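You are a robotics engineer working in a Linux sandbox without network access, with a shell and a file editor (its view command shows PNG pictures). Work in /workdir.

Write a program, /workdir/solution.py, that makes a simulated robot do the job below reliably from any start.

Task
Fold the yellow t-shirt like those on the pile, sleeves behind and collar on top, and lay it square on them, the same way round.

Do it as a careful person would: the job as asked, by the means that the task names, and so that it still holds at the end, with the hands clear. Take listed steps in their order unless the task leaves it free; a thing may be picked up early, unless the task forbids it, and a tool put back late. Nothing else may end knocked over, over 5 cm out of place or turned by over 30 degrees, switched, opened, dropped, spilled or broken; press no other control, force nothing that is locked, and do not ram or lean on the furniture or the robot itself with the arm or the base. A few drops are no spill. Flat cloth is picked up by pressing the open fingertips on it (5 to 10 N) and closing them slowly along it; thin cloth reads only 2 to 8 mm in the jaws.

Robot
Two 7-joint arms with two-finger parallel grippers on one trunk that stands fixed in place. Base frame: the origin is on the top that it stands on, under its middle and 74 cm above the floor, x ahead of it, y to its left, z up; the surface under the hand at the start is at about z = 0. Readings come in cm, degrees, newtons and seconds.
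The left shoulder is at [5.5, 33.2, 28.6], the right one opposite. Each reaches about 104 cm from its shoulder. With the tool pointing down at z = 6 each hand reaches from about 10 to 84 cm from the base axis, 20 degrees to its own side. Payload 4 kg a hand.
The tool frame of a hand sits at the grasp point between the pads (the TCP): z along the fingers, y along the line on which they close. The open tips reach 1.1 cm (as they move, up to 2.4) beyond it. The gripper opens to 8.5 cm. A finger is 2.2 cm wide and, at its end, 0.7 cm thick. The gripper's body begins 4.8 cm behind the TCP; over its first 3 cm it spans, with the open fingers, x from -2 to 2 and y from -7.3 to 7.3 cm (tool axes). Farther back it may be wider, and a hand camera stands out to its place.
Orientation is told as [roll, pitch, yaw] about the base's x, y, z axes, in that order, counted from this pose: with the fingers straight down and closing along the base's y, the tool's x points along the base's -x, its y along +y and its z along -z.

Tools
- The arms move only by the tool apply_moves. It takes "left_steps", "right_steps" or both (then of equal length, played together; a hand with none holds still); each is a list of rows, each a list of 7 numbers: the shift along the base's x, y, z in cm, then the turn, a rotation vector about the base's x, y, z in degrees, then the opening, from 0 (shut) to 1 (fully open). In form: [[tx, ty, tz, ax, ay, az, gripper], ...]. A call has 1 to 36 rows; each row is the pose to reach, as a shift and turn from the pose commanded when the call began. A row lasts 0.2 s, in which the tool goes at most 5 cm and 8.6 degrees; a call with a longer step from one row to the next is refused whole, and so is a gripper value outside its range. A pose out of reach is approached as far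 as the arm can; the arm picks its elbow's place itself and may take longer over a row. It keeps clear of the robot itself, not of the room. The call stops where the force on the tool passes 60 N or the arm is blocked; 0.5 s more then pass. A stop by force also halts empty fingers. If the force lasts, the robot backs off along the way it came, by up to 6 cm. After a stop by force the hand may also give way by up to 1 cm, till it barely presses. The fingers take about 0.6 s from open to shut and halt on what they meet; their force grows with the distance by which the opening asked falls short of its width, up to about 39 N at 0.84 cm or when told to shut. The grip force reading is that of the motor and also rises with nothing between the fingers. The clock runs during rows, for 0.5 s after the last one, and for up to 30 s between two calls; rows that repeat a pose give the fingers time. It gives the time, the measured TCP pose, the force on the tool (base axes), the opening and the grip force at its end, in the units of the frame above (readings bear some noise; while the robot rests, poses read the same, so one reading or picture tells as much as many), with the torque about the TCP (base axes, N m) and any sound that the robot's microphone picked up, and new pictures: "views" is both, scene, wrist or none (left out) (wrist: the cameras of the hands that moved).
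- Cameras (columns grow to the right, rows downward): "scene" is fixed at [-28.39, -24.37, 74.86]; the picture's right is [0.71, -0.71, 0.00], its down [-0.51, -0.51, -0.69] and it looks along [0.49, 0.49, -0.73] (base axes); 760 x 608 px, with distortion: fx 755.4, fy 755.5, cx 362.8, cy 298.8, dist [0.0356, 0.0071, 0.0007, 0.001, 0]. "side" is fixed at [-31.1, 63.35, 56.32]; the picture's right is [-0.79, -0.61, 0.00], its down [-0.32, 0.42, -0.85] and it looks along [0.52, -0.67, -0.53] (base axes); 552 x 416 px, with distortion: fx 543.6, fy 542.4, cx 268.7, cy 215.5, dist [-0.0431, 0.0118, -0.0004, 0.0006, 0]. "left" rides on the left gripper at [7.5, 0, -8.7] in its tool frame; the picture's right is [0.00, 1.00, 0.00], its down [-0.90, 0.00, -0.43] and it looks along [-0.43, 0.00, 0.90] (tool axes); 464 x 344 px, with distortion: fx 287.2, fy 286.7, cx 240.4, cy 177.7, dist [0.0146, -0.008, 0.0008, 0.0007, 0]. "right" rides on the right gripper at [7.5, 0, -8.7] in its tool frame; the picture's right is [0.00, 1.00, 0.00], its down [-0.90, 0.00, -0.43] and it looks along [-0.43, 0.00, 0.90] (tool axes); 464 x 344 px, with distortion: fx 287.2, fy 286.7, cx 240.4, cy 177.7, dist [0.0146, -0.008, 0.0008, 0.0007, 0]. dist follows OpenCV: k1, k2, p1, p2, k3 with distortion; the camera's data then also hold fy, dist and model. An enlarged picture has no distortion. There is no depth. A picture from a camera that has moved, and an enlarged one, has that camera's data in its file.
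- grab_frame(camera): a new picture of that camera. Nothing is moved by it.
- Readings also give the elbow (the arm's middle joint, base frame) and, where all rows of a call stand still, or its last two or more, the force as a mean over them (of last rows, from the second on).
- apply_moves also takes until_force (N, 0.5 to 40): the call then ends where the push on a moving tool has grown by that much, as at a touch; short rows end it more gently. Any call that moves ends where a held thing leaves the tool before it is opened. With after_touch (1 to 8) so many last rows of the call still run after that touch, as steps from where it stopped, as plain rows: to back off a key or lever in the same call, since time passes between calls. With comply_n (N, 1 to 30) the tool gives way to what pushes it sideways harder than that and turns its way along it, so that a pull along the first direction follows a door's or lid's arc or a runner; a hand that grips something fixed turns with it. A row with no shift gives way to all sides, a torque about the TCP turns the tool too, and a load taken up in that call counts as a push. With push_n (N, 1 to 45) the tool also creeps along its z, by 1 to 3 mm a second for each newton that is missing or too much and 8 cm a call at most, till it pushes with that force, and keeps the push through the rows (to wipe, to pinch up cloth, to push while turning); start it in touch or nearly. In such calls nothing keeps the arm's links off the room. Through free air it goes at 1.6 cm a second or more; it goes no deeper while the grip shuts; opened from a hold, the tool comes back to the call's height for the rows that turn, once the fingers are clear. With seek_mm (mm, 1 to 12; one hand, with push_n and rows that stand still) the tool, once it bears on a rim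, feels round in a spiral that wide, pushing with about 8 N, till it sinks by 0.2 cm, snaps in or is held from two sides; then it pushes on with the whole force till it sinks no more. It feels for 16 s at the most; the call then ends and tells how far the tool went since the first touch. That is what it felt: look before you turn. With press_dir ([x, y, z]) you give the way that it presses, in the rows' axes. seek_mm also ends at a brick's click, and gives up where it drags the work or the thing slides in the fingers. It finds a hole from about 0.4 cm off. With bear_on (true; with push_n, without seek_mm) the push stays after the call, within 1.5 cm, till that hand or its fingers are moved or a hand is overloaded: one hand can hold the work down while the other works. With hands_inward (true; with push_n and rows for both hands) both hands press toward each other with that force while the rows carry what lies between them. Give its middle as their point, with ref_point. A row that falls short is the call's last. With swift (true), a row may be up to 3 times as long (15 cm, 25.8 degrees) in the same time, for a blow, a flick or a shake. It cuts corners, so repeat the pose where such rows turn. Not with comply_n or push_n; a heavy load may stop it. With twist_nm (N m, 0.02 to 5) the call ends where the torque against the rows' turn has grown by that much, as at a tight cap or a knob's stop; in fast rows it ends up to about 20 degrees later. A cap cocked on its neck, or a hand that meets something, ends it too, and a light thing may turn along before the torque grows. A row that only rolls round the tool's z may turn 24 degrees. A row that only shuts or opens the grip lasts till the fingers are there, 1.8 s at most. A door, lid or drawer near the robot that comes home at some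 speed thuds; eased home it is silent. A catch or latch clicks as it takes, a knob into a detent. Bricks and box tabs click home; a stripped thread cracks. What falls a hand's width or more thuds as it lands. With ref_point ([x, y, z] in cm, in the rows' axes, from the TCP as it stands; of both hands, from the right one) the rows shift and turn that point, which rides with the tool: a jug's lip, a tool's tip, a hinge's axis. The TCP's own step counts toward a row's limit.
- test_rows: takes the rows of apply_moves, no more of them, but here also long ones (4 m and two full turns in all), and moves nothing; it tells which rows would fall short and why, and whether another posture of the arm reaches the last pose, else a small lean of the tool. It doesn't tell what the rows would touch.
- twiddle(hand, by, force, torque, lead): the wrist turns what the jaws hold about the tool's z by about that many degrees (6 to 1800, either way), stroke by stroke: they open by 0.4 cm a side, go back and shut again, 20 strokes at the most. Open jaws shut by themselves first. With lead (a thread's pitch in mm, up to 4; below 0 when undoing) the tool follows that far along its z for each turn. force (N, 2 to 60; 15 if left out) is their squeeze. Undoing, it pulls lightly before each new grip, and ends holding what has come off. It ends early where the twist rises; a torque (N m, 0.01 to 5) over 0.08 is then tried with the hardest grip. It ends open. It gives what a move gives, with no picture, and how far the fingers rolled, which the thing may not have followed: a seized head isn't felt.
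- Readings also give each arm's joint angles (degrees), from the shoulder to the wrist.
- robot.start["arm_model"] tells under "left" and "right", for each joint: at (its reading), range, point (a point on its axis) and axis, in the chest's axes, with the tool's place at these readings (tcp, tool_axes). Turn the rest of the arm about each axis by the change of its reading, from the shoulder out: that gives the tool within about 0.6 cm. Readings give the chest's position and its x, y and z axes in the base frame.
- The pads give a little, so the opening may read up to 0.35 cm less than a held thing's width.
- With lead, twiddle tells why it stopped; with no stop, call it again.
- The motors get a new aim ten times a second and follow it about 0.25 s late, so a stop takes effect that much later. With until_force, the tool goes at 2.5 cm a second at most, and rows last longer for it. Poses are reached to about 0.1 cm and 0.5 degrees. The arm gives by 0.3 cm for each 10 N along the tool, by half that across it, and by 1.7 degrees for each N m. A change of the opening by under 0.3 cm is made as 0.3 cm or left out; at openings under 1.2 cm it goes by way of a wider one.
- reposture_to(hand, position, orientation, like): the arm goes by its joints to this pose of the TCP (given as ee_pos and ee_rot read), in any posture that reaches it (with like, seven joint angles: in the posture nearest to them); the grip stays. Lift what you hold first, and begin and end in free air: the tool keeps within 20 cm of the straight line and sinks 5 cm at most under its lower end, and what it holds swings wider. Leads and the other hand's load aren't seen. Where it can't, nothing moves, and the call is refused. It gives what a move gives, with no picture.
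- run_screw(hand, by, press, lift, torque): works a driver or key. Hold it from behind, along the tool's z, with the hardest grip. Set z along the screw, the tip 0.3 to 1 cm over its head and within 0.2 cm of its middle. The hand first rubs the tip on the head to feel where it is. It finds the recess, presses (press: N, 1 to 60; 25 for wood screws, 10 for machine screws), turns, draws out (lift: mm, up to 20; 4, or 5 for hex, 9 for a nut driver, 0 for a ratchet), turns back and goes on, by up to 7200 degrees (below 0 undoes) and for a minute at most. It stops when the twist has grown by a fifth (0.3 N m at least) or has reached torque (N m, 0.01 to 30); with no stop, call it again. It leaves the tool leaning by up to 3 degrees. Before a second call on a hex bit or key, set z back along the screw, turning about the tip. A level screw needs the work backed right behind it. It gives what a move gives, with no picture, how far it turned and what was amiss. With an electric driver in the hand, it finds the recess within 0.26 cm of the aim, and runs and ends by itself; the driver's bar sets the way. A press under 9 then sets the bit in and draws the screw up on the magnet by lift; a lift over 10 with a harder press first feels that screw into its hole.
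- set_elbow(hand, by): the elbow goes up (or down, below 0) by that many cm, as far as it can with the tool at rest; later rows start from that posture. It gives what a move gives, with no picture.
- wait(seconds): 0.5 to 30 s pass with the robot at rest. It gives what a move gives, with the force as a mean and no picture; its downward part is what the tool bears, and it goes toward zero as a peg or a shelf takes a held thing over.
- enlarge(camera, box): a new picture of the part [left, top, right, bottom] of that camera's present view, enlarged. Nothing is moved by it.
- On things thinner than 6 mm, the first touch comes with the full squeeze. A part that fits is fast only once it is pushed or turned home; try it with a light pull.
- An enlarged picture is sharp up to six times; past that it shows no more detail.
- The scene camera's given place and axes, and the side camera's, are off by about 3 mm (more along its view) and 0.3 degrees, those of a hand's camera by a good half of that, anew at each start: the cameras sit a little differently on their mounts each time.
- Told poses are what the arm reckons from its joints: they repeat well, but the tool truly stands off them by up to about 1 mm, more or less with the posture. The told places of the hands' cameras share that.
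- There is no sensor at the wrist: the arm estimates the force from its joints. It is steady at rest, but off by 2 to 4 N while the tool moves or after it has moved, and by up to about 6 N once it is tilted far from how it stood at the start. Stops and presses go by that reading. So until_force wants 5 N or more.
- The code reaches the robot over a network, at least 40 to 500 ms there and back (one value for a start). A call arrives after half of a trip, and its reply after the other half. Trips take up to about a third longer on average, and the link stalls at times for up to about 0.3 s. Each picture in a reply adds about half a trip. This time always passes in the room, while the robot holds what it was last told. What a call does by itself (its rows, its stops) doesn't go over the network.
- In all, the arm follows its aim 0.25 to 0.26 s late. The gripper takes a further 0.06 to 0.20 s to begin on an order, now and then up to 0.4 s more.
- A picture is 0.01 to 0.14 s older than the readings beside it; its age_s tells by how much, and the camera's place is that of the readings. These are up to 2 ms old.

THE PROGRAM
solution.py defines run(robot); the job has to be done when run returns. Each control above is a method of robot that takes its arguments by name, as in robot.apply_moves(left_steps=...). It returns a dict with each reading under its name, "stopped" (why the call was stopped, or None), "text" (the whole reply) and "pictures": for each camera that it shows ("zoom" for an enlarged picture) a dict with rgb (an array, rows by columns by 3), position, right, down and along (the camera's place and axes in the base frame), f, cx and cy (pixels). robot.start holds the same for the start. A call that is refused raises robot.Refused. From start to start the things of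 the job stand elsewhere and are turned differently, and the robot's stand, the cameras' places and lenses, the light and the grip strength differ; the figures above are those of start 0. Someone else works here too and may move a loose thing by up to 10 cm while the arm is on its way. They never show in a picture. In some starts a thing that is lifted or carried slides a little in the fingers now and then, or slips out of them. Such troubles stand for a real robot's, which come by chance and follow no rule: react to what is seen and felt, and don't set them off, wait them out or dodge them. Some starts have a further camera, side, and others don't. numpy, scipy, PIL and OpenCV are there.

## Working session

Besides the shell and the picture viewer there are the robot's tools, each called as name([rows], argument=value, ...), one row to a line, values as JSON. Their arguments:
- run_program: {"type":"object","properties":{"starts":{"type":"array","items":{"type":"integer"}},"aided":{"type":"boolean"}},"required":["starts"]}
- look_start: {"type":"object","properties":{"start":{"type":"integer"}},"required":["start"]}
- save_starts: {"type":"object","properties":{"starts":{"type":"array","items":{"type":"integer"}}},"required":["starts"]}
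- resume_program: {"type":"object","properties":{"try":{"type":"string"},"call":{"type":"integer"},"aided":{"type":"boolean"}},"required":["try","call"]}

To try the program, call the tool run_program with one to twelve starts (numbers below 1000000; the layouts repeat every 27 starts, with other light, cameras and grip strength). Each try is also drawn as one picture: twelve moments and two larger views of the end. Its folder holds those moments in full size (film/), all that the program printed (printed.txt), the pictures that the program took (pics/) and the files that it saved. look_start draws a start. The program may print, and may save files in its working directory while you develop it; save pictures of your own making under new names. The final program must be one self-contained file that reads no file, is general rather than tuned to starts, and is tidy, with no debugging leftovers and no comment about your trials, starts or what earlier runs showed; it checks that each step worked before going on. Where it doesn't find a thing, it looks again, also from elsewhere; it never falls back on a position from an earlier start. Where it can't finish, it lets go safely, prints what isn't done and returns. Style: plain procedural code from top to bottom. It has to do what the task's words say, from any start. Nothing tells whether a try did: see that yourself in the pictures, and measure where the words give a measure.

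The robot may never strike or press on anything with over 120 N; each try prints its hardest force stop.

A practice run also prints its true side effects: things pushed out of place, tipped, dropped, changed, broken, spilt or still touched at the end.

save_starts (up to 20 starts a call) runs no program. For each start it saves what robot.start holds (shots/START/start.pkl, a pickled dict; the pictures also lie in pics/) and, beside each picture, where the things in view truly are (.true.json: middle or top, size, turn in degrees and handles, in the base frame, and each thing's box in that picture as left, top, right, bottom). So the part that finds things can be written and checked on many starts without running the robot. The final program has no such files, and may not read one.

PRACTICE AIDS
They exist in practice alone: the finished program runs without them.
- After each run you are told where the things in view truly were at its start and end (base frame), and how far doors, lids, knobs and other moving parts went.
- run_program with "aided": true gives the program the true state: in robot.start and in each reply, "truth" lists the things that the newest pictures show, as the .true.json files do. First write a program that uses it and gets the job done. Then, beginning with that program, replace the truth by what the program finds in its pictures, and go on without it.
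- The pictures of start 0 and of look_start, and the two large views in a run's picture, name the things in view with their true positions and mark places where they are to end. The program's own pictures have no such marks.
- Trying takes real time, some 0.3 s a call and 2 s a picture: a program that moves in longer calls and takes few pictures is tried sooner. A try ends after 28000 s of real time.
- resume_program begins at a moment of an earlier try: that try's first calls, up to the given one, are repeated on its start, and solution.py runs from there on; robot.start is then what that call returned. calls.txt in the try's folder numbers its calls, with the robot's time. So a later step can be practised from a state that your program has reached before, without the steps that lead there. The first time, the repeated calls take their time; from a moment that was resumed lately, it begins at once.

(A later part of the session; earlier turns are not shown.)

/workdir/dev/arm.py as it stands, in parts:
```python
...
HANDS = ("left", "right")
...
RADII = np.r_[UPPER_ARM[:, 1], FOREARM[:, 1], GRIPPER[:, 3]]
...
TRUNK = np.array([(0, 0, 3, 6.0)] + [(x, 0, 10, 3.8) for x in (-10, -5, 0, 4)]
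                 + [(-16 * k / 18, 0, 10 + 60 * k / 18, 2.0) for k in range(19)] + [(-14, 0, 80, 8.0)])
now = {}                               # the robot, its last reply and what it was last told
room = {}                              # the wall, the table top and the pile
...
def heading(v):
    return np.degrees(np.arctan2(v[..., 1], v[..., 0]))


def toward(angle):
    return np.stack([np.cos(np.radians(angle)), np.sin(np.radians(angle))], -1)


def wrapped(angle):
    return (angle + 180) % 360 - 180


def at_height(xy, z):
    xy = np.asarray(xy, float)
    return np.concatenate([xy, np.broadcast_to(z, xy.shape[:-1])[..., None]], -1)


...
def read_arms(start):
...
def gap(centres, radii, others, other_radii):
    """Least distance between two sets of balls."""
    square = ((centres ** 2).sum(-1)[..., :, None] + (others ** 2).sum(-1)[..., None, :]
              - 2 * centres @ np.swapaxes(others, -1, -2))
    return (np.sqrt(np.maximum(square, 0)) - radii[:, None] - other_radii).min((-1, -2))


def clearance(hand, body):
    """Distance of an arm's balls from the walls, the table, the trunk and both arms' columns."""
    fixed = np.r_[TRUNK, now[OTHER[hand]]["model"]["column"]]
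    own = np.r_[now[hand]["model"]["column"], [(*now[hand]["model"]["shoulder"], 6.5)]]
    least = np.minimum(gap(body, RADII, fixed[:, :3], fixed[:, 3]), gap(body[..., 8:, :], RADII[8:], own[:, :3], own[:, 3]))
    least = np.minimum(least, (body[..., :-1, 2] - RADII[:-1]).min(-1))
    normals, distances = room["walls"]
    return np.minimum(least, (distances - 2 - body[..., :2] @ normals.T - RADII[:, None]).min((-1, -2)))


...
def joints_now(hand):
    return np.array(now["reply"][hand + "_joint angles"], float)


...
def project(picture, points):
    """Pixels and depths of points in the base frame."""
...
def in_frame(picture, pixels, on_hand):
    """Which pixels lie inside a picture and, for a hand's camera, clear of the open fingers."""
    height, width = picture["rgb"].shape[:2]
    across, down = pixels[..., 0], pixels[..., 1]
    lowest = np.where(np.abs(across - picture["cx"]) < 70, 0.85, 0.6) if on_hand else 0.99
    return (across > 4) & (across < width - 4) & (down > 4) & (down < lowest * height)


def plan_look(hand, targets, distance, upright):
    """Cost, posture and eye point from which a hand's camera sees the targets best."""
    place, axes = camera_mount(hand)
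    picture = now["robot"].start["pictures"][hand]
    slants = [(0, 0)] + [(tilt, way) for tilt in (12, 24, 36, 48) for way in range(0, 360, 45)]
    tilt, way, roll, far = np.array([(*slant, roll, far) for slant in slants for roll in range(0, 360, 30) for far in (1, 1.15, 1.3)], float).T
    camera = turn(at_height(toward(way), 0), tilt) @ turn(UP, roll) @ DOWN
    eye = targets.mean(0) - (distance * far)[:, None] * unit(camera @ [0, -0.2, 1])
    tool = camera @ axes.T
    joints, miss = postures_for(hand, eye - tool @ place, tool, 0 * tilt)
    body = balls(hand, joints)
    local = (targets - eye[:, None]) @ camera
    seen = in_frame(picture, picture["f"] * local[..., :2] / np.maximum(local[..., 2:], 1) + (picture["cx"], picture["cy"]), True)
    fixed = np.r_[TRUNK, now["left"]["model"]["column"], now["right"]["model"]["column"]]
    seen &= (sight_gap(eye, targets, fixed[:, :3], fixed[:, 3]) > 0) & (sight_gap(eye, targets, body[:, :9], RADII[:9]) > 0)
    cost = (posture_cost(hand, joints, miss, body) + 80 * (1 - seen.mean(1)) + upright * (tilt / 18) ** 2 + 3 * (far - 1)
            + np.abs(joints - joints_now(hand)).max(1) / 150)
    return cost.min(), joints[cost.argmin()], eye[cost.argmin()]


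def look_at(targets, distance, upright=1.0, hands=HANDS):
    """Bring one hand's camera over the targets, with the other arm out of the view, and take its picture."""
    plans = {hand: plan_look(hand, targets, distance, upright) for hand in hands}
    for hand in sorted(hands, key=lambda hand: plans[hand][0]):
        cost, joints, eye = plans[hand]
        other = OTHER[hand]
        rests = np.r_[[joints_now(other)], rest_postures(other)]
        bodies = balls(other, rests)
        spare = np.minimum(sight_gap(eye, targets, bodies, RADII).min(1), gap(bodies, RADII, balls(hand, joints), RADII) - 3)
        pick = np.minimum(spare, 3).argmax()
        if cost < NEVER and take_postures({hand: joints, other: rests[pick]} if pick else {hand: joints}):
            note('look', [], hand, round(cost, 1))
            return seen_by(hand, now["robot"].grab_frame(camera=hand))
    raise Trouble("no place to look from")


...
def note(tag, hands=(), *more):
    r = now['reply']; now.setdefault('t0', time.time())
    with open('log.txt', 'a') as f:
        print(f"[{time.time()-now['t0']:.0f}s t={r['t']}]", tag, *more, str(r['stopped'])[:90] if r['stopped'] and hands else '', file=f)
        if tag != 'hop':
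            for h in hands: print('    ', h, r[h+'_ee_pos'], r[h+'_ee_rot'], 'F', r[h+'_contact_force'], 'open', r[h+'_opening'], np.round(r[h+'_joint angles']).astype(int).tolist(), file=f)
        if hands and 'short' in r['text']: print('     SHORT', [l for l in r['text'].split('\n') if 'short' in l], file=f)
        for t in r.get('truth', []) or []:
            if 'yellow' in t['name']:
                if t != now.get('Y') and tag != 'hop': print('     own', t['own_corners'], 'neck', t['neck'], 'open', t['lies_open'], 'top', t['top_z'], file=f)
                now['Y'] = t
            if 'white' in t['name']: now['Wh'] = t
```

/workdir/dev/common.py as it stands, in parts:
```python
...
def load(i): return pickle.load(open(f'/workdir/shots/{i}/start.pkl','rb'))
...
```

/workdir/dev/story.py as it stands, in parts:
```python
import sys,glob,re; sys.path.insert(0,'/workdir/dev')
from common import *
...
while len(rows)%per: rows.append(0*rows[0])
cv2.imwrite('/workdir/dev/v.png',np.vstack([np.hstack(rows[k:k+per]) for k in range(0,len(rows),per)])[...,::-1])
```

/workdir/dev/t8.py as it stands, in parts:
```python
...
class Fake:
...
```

```bash
cd /workdir; python - <<'E'
s=open('dev/arm.py').read()
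s=s.replace('''    least = np.minimum(gap(body, RADII, fixed[:, :3], fixed[:, 3]), gap(body[..., 8:, :], RADII[8:], own[:, :3], own[:, 3]))
''','''    least = np.minimum(gap(body, RADII, fixed[:, :3], fixed[:, 3]), gap(body[..., 8:, :], RADII[8:], own[:, :3], own[:, 3]) - 2)
    least = np.minimum(least, gap(body[..., 10:, :], RADII[10:], body[..., 1:3, :], RADII[1:3]) - 1)
''')
s=s.replace('''def plan_look(hand, targets, distance, upright):''','''def plan_look(hand, targets, distance, upright, used):''')
s=s.replace('''            + np.abs(joints - joints_now(hand)).max(1) / 150)
''','''            + np.abs(joints - joints_now(hand)).max(1) / 150)
    for earlier in used:
        cost += np.maximum(18 - np.linalg.norm((eye - earlier["position"])[:, :2], axis=1), 0)
''')
s=s.replace('''def look_at(targets, distance, upright=1.0, hands=HANDS):
    """Bring one hand's camera over the targets, with the other arm out of the view, and take its picture."""
    plans = {hand: plan_look(hand, targets, distance, upright) for hand in hands}
    for hand in sorted(hands,''','''def look_at(targets, distance, upright=1.0, used=()):
    """Take a picture of the targets with a hand's camera, away from where the used pictures were taken."""
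    plans = {hand: plan_look(hand, targets, distance, upright, used) for hand in HANDS}
    for hand in sorted(HANDS,''')
open('dev/arm.py','w').write(s)
E
cat > dev/see.py <<'E'
from arm import *

# ---------------------------------------------------------------- finding the room and the pile

MAP = 90                               # half the side of the room's map, which has cells of 1 cm


def top_view(picture, centre, half, cell, height=0.0):
    """A picture as if seen from straight above: the cells' places, their colours and which of them it shows."""
    steps = np.arange(-half, half, cell)
    places = np.stack(np.meshgrid(steps, steps, indexing="ij"), -1) + centre
    pixels = project(picture, at_height(places, height(places) if callable(height) else height))[0].astype(np.float32)
    smooth = cv2.GaussianBlur(picture["rgb"].astype(np.float32), (0, 0), max(0.7, 1.6 * cell))
    return places, cv2.remap(smooth, pixels, None, cv2.INTER_LINEAR) + 2, cv2.remap(picture["clear"], pixels, None, cv2.INTER_NEAREST) > 0


def blueness(colours):
    """About 0.5 for grey, less for warm colours and least for yellow."""
    return colours[..., 2] / (colours[..., 0] + colours[..., 1])


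def disc(radius):
    return np.hypot(*np.ogrid[-int(radius):int(radius) + 1, -int(radius):int(radius) + 1]) <= radius


def largest_blob(mask):
    labels, count = ndimage.label(mask)
    return ndimage.binary_fill_holes(labels == np.bincount(labels.ravel())[1:].argmax() + 1) if count else mask


def grey_cells(places, colours, shown):
    """The cells that have the colour of the table round the robot's foot."""
    near = shown & (np.linalg.norm(places, axis=-1) < 35)
    if near.sum() < 100:
        return np.zeros_like(shown)
    light, blue = colours.sum(-1), blueness(colours)
    return shown & (blue > 0.82 * np.percentile(blue[near], 85)) & (light > 0.35 * np.percentile(light[near], 70))


def find_wall(pictures):
    """Normal and distance of the wall, from the dark line where the table meets it; None if none shows."""
    normals = toward(np.arange(0, 360, 1.5))
    votes = np.zeros((len(normals), 2 * MAP))
    for picture in pictures:
        places, colours, shown = top_view(picture, (0, 0), MAP, 0.5)
        dip = cv2.morphologyEx(np.log(colours.sum(-1)), cv2.MORPH_BLACKHAT, disc(7).astype(np.uint8))
        line = ndimage.binary_erosion(grey_cells(places, colours, shown), disc(5)) & (dip > 0.05)
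        for row, distances in zip(votes, normals @ places[line].T):
            row += np.histogram(distances, 2 * MAP, (0, MAP), weights=np.minimum(dip[line], 0.25))[0]
    votes = ndimage.uniform_filter1d(votes, 3)
    votes[:, :50] = 0
    way, distance = np.unravel_index(votes.argmax(), votes.shape)
    now['dbg'] = (votes.max(), votes[normals @ normals[way] < 0.98].max())  # DEBUG
    return (normals[way], distance / 2) if votes.max() > 2 * votes[normals @ normals[way] < 0.98].max() else None


def map_table(pictures):
    """Note how far each cell lies inside the free table top; gives maps of how yellow and how light things on it are."""
    table, yellow, light, views = np.zeros((4, 2 * MAP, 2 * MAP))
    for picture in pictures:
        places, colours, shown = top_view(picture, (0, 0), MAP, 1.0)
        normals, distances = room["walls"]
        before = (places @ normals.T < distances).all(-1)
        grey, cloth = grey_cells(places, colours, shown) & before, shown & (blueness(colours) < 0.27)
        level = np.log(colours.sum(-1))
        floor = ndimage.minimum_filter(np.where(ndimage.binary_erosion(grey, disc(2)), ndimage.median_filter(level, 7), 99), 27)
        light += np.where(grey, np.clip(level - ndimage.maximum_filter(np.where(grey, floor, 0), 27), 0, 0.35), 0)
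        table += grey
        yellow += cloth * (0.35 - blueness(colours))
        views += shown
    views_or_one = np.maximum(views, 1)
    yellow, light = ndimage.gaussian_filter(yellow / views_or_one, 4), ndimage.gaussian_filter(light / views_or_one, 5)
    apart, nearest = ndimage.distance_transform_edt(views == 0, return_indices=True)
    top = (table > 0.7 * views)[tuple(nearest)] & (apart < 12) & before
    top = largest_blob(ndimage.binary_opening(top, disc(2)))
    top = largest_blob(cv2.morphologyEx(top.astype(np.uint8), cv2.MORPH_CLOSE, disc(13).astype(np.uint8)) > 0) & before
    free = ndimage.distance_transform_edt(top) - ndimage.distance_transform_edt(~top)
    for *middle, _, radius in (TRUNK[0], now["left"]["model"]["column"][0], now["right"]["model"]["column"][0]):
        free = np.minimum(free, np.linalg.norm(places - middle, axis=-1) - radius + 0.5)
    room["free"] = free
    return yellow * (free > 0), light * (free > 4)


def free_around(points):
    """How far points of the table lie from its edges and from the robot's feet."""
    return ndimage.map_coordinates(room["free"], np.moveaxis(np.asarray(points) + MAP, -1, 0), order=1, cval=-MAP)


def peak_of(chart):
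    return np.array(np.unravel_index(chart.argmax(), chart.shape)) - float(MAP)


def pile_outline(picture, centre, height):
    """Middle, collar direction and size of the light top of the pile, or None if it doesn't show whole."""
    places, colours, shown = top_view(picture, centre, 24, 0.2, height)
    level = np.log(colours.sum(-1))
    shown &= blueness(colours) > 0.33
    coarse = cv2.medianBlur(np.where(shown, level, 0).astype(np.float32), 5)
    core = largest_blob(ndimage.binary_opening(coarse > np.percentile(coarse[np.linalg.norm(places - centre, axis=-1) < 14], 85) - 0.13, disc(8)))
    if not 150 < core.sum() * 0.04 < 600:
        return None
    away = ndimage.distance_transform_edt(~core)
    rim = shown & (away > 4) & (away < 12)
    middle = (np.median(level[core]) + np.percentile(level[rim], 75)) / 2
    blob = largest_blob(ndimage.binary_opening((coarse > middle) & (away < 9), disc(3)))
    if (ndimage.binary_dilation(blob, disc(3)) & ~shown).sum() > 150:
        return None
    points = places[blob]
    lines = cv2.morphologyEx(level, cv2.MORPH_BLACKHAT, disc(4).astype(np.uint8))
    inside = ndimage.binary_erosion(blob, disc(3))
    seams = inside & (lines > np.percentile(lines[inside], 97))
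    rough = heading(lines[seams] @ (places[seams] - points.mean(0)))
    ways = toward(rough + np.arange(-40, 40, 0.5))
    spans = np.ptp(np.percentile(points[::3] @ np.stack([across(ways), ways]).transpose(0, 2, 1), (1, 99), axis=1), axis=0)
    way = ways[(3 * spans[0] + spans[1]).argmin()]
    low, high = np.percentile(points @ np.stack([way, across(way)], 1), (0.3, 99.7), axis=0)
    return {"middle": (low + high) / 2 @ np.stack([way, across(way)]), "way": way, "size": high - low, "height": height}
E
python - <<'E'
s=open('/workdir/dev/arm.py').read()
s=s.replace('''def wrapped(angle):''','''def across(way):
    """The direction to the left of a level one."""
    return np.stack([-way[..., 1], way[..., 0]], -1)


def wrapped(angle):''').replace("across, down = pixels[..., 0], pixels[..., 1]","column, row = pixels[..., 0], pixels[..., 1]").replace("np.abs(across - picture","np.abs(column - picture").replace("(across > 4) & (across < width - 4) & (down > 4) & (down < lowest * height)","(column > 4) & (column < width - 4) & (row > 4) & (row < lowest * height)")
open('/workdir/dev/arm.py','w').write(s)
E
cat > /tmp/m2.py <<'E'
import sys,glob,pickle,re,os; sys.path.insert(0,'/workdir/dev'); os.chdir('/tmp')
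from see import *; from fake import Fake; from walls import *
ims=[]
for d in sorted(glob.glob('/workdir/runs/013_*')):
    s=int(d.split('start')[1]); P,Q,Y,W=pickle.load(open(d+'/views.pkl','rb')); rb=Fake(s%27); now['robot']=rb; now['reply']=rb.start; read_arms(rb.start)
    H=[p for p in P if p['rgb'].shape[0]==344][2:]
    w=find_wall(P); dbg=np.round(now['dbg']); w2=find_wall(H)
    room['walls']=(w[0][None],np.array([w[1]])); ye,li=map_table(H)
    pl=pile_outline(Q[1],peak_of(li),3.5)
    print(s,'wall',round(heading(w[0]))%360,w[1],WALL[s%27],dbg,w2 and w2[1],'heap',(peak_of(ye)-Y['centre'][:2]).round(),ye.max().round(2),'pile',(peak_of(li)-W['centre'][:2]).round(),li.max().round(2),pl and ((pl['middle']-W['centre'][:2]).round(1),round(wrapped(heading(pl['way'])-W['yaw']-90),1),pl['size'].round(1)))
    im=np.dstack([np.clip(room['free']*30,0,90)+ye/ye.max()*160,np.clip(room['free']*30,0,90)+li/li.max()*160,np.clip(room['free']*30,0,90)+0*ye]).astype(np.uint8)[::-1,::-1].copy(); cv2.putText(im,str(s),(3,14),0,0.5,(255,0,0),1); ims.append(im)
cv2.imwrite('/workdir/dev/v.png',np.vstack([np.hstack(ims[k:k+6]) for k in range(0,len(ims),6)])[...,::-1])
E
export OMP_NUM_THREADS=1; python /tmp/m2.py
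```

```text
27 wall 45 44.0 (45, 44) [44. 22.] None heap [-1. -1.] 0.14 pile [-2. -2.] 0.28 (array([-0.2, -0.5]), np.float64(0.9), array([17.9, 16.6]))
28 wall 44 43.5 (45, 44) [73. 19.] None heap [-1. -1.] 0.14 pile [-1. -2.] 0.29 (array([-1.2, -0.8]), np.float64(-1.3), array([16.6, 16.4]))
29 wall 45 43.5 (45, 44) [107.  31.] 43.5 heap [-1. -0.] 0.14 pile [ 1. -1.] 0.29 (array([-0.6, -0.7]), np.float64(179.4), array([16.3, 16.3]))
30 wall 46 44.5 (45, 44) [50. 19.] None heap [-0. -1.] 0.13 pile [-1. -2.] 0.29 (array([-0.7, -0.3]), np.float64(-0.2), array([16.8, 16.8]))
31 wall 45 44.0 (45, 44) [112.  30.] 44.0 heap [-1. -0.] 0.14 pile [ 2. -1.] 0.29 (array([-0.2, -0.7]), np.float64(0.6), array([16.9, 16.7]))
34 wall 0 59.5 (0, 59) [109.  22.] 59.5 heap [-1. -0.] 0.12 pile [-2. -3.] 0.3 (array([-1.1, -0.2]), np.float64(-180.0), array([16.5, 16.6]))
39 wall 45 44.0 (45, 44) [82. 21.] 44.0 heap [-1. -1.] 0.16 pile [-2. -1.] 0.27 (array([-1.1, -0.3]), np.float64(-179.5), array([16.6, 16.6]))
45 wall 180 49.0 (180, 50) [83. 24.] 49.5 heap [0. 0.] 0.13 pile [-1.  2.] 0.29 (array([0.9, 0.1]), np.float64(0.1), array([16.4, 16.8]))
47 wall 45 44.0 (45, 44) [81. 23.] 44.0 heap [-1. -1.] 0.14 pile [ 1. -1.] 0.29 (array([-0.9, -0.5]), np.float64(-179.2), array([16.4, 16.4]))
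49 wall 180 39.5 (180, 39.5) [95. 31.] 39.5 heap [ 2. -0.] 0.13 pile [-1.  1.] 0.3 (array([ 1. , -0.2]), np.float64(179.7), array([16.7, 16.3]))
50 wall 180 54.5 (180, 53) [56. 20.] 55.0 heap [-0.  0.] 0.13 pile [-0.  1.] 0.28 (array([0.4, 0.4]), np.float64(-0.9), array([17.8, 16.6]))
52 wall 0 58.5 (0, 59) [57. 18.] 59.0 heap [-1. -0.] 0.14 pile [-2. -2.] 0.28 (array([-0.9, -0.4]), np.float64(-179.6), array([16.4, 16.5]))
```

View /workdir/dev/v.png

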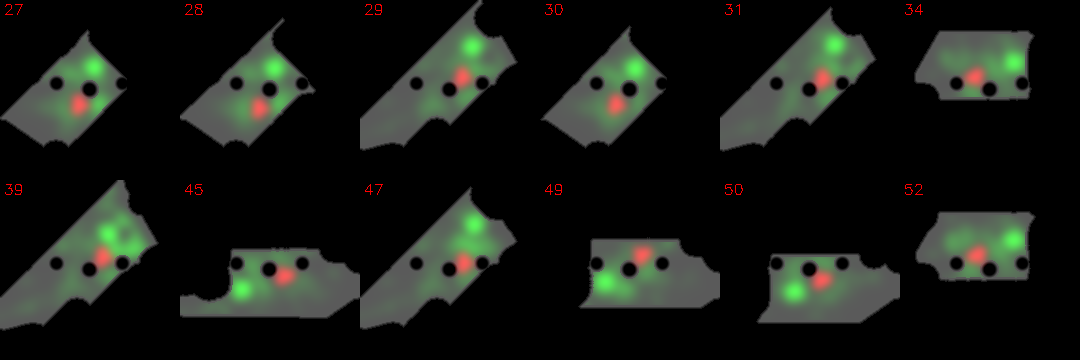

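```bash
cd /workdir; python - <<'E'
s=open('dev/see.py').read()
a=s.index('def pile_outline')
s=s[:a]+'''def pile_outline(picture, centre, height):
    """Middle, collar direction and size of the light top of the pile, or None if it doesn't show whole."""
    places, colours, shown = top_view(picture, centre, 24, 0.2, height)
    shown &= blueness(colours) > 0.36
    level = np.where(shown, np.log(colours.sum(-1)), 0).astype(np.float32)
    seamless = cv2.morphologyEx(level, cv2.MORPH_CLOSE, disc(4).astype(np.uint8))
    core = largest_blob(ndimage.binary_opening(seamless > np.percentile(seamless[np.linalg.norm(places - centre, axis=-1) < 13], 80) - 0.12, disc(8)))
    if not 150 < core.sum() * 0.04 < 600:
        return None
    away = ndimage.distance_transform_edt(~core)
    edge = (np.median(seamless[core]) + np.percentile(seamless[(away > 5) & (away < 10)], 75)) / 2
    blob = largest_blob(ndimage.binary_opening((seamless > edge) & (away < 20), disc(4)))
    if (ndimage.binary_dilation(blob, disc(3)) & ~shown).sum() > 200:
        return None
    points, inside = places[blob], ndimage.binary_erosion(blob, disc(4))
    seams = inside & (seamless - level > np.percentile((seamless - level)[inside], 97))
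    ways = toward(heading(places[seams].mean(0) - points.mean(0)) + np.arange(-40, 40, 0.5))
    way = ways[np.ptp(np.percentile(points[::2] @ across(ways).T, (2, 98), axis=0), axis=0).argmin()]
    axes = np.stack([way, across(way)])
    low, high = np.percentile(points @ axes.T, (0.2, 99.8), axis=0)
    now['dbg'] = (blob, seams, colours, np.linalg.norm(places[seams].mean(0) - points.mean(0)))  # DEBUG
    return {"middle": (low + high) / 2 @ axes, "way": way, "size": high - low, "height": height}


# ---------------------------------------------------------------- finding the shirt

CELL = 0.2


def on_pile(points, margin=0.0):
    pile = room["pile"]
    local = (np.asarray(points) - pile["middle"]) @ np.stack([pile["way"], across(pile["way"])], 1)
    return (np.abs(local) < pile["size"] / 2 + 0.5 + margin).all(-1)


def ground(points, margin=0.0):
    """Height of what cloth at these places lies on."""
    return on_pile(points, margin) * room["pile"]["top"]


def shirt_in(picture, centre, height):
    """The shirt's area and outline as points, how much of a print it shows, and whether the picture holds all of it."""
    places, colours, shown = top_view(picture, centre, 42, CELL, lambda places: ground(places) + height)
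    blue = blueness(colours)
    sure = shown & (blue < 0.22) & (free_around(places) > -8)
    cloth = shown & (blue < 0.31) & ndimage.binary_dilation(sure, disc(3))
    blob = largest_blob(ndimage.binary_opening(ndimage.binary_closing(cloth, disc(2)), disc(2)))
    if blob.sum() * CELL ** 2 < 100:
        return None
    contour = max(cv2.findContours(blob.astype(np.uint8), cv2.RETR_EXTERNAL, cv2.CHAIN_APPROX_NONE)[0], key=len)[:, 0]
    return {"area": places[blob], "outline": places[contour[:, 1], contour[:, 0]], "picture": picture,
            "print": places[blob & ~cloth & shown], "whole": (ndimage.binary_dilation(blob, disc(2)) & ~shown).sum() < 40}


def evenly(outline, step=0.25):
    """A closed outline, smoothed, anticlockwise and with evenly spaced points."""
    outline = ndimage.gaussian_filter1d(outline, 1.5, axis=0, mode="wrap")
    if (across(outline) * np.roll(outline, -1, 0)).sum() < 0:
        outline = outline[::-1]
    closed = np.r_[outline, outline[:1]]
    along = np.r_[0, np.linalg.norm(np.diff(closed, axis=0), axis=1).cumsum()]
    return np.stack([np.interp(np.arange(0, along[-1], step), along, closed[:, i]) for i in (0, 1)], 1)
'''
s=s.replace('''    top = largest_blob(cv2.morphologyEx(top.astype(np.uint8), cv2.MORPH_CLOSE, disc(13).astype(np.uint8)) > 0) & before
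''','''    top = largest_blob(ndimage.binary_closing(top | (yellow > 0.4 * yellow.max()), disc(5))) & before
''')
open('dev/see.py','w').write(s)
E
cat > /tmp/m3.py <<'E'
import sys,glob,pickle,re,os; sys.path.insert(0,'/workdir/dev'); os.chdir('/tmp')
from see import *; from fake import Fake; from walls import *
ims=[]; I2=[]
for d in sorted(glob.glob('/workdir/runs/013_*')):
    s=int(d.split('start')[1]); P,Q,Y,W=pickle.load(open(d+'/views.pkl','rb')); rb=Fake(s%27); now['robot']=rb; now['reply']=rb.start; read_arms(rb.start)
    H=[p for p in P if p['rgb'].shape[0]==344][2:]
    room['walls']=(toward(WALL[s%27][0])[None],np.array([WALL[s%27][1]])); ye,li=map_table(H)
    pl=pile_outline(Q[1],peak_of(li),3.2); b,se,co,off=now['dbg']
    e=pl['middle']-W['centre'][:2]
    print(s,(e@pl['way']).round(1),(e@across(pl['way'])).round(1),round(wrapped(heading(pl['way'])-W['yaw']-90),1),pl['size'].round(1),off.round(1),W['size'])
    im=np.clip(co,0,255).astype(np.uint8); im[b&~ndimage.binary_erosion(b)]=(255,0,0); im[se]=(0,0,255); ims.append(im[45:195,45:195])
    room['pile']=dict(pl,top=4.1); sh=shirt_in(Q[0],peak_of(ye),1.5); o=evenly(sh['outline']); c=o.mean(0)
    im=np.zeros((300,300,3),np.uint8); px=lambda p:((p-c)[...,::-1]*-10+150).astype(np.int32); cv2.polylines(im,[px(o)],True,(255,255,0))
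    for k,p in enumerate(Y['own_corners'][2:]+[Y['neck']]): cv2.putText(im,str(k+3),px(np.array(p[:2])).tolist(),0,0.45,(255,0,0),1)
    I2.append(im); pickle.dump((sh['outline'],Y),open(f'/tmp/heap{s}.pkl','wb'))
cv2.imwrite('/workdir/dev/v.png',np.vstack([np.hstack(ims)]+[np.hstack(I2[k:k+6]) for k in (0,6)])[...,::-1])
E
export OMP_NUM_THREADS=1; python /tmp/m3.py
```

```text
27 -0.4 -0.4 2.8 [18.3 16.8] 5.9 [18.0, 19.9, 2.0]
28 -1.6 -0.2 -0.6 [16.7 16.6] 1.4 [18.0, 19.9, 2.0]
29 -0.4 -0.0 0.2 [17.5 16.4] 5.7 [18.0, 19.9, 2.0]
30 -0.3 -0.1 1.1 [18.1 17. ] 5.8 [18.0, 19.9, 2.0]
31 -0.2 -0.1 2.4 [18.4 17. ] 6.0 [18.0, 19.9, 2.0]
34 1.0 0.4 177.3 [16.8 16.8] 0.3 [18.0, 19.9, 2.0]
39 -0.7 0.0 -2.6 [17.8 16.9] 5.9 [18.0, 19.9, 2.0]
45 -0.1 -0.2 0.2 [18.1 17. ] 6.1 [18.0, 19.9, 2.0]
47 -1.1 -0.1 0.7 [16.5 16.5] 1.9 [18.0, 19.9, 2.0]
49 -0.8 0.1 1.7 [17.2 16.3] 1.7 [18.0, 19.9, 2.0]
50 -0.3 -0.3 0.8 [18.3 16.8] 6.0 [18.0, 19.9, 2.0]
52 -0.8 0.2 3.1 [17.1 16.7] 2.6 [18.0, 19.9, 2.0]
```

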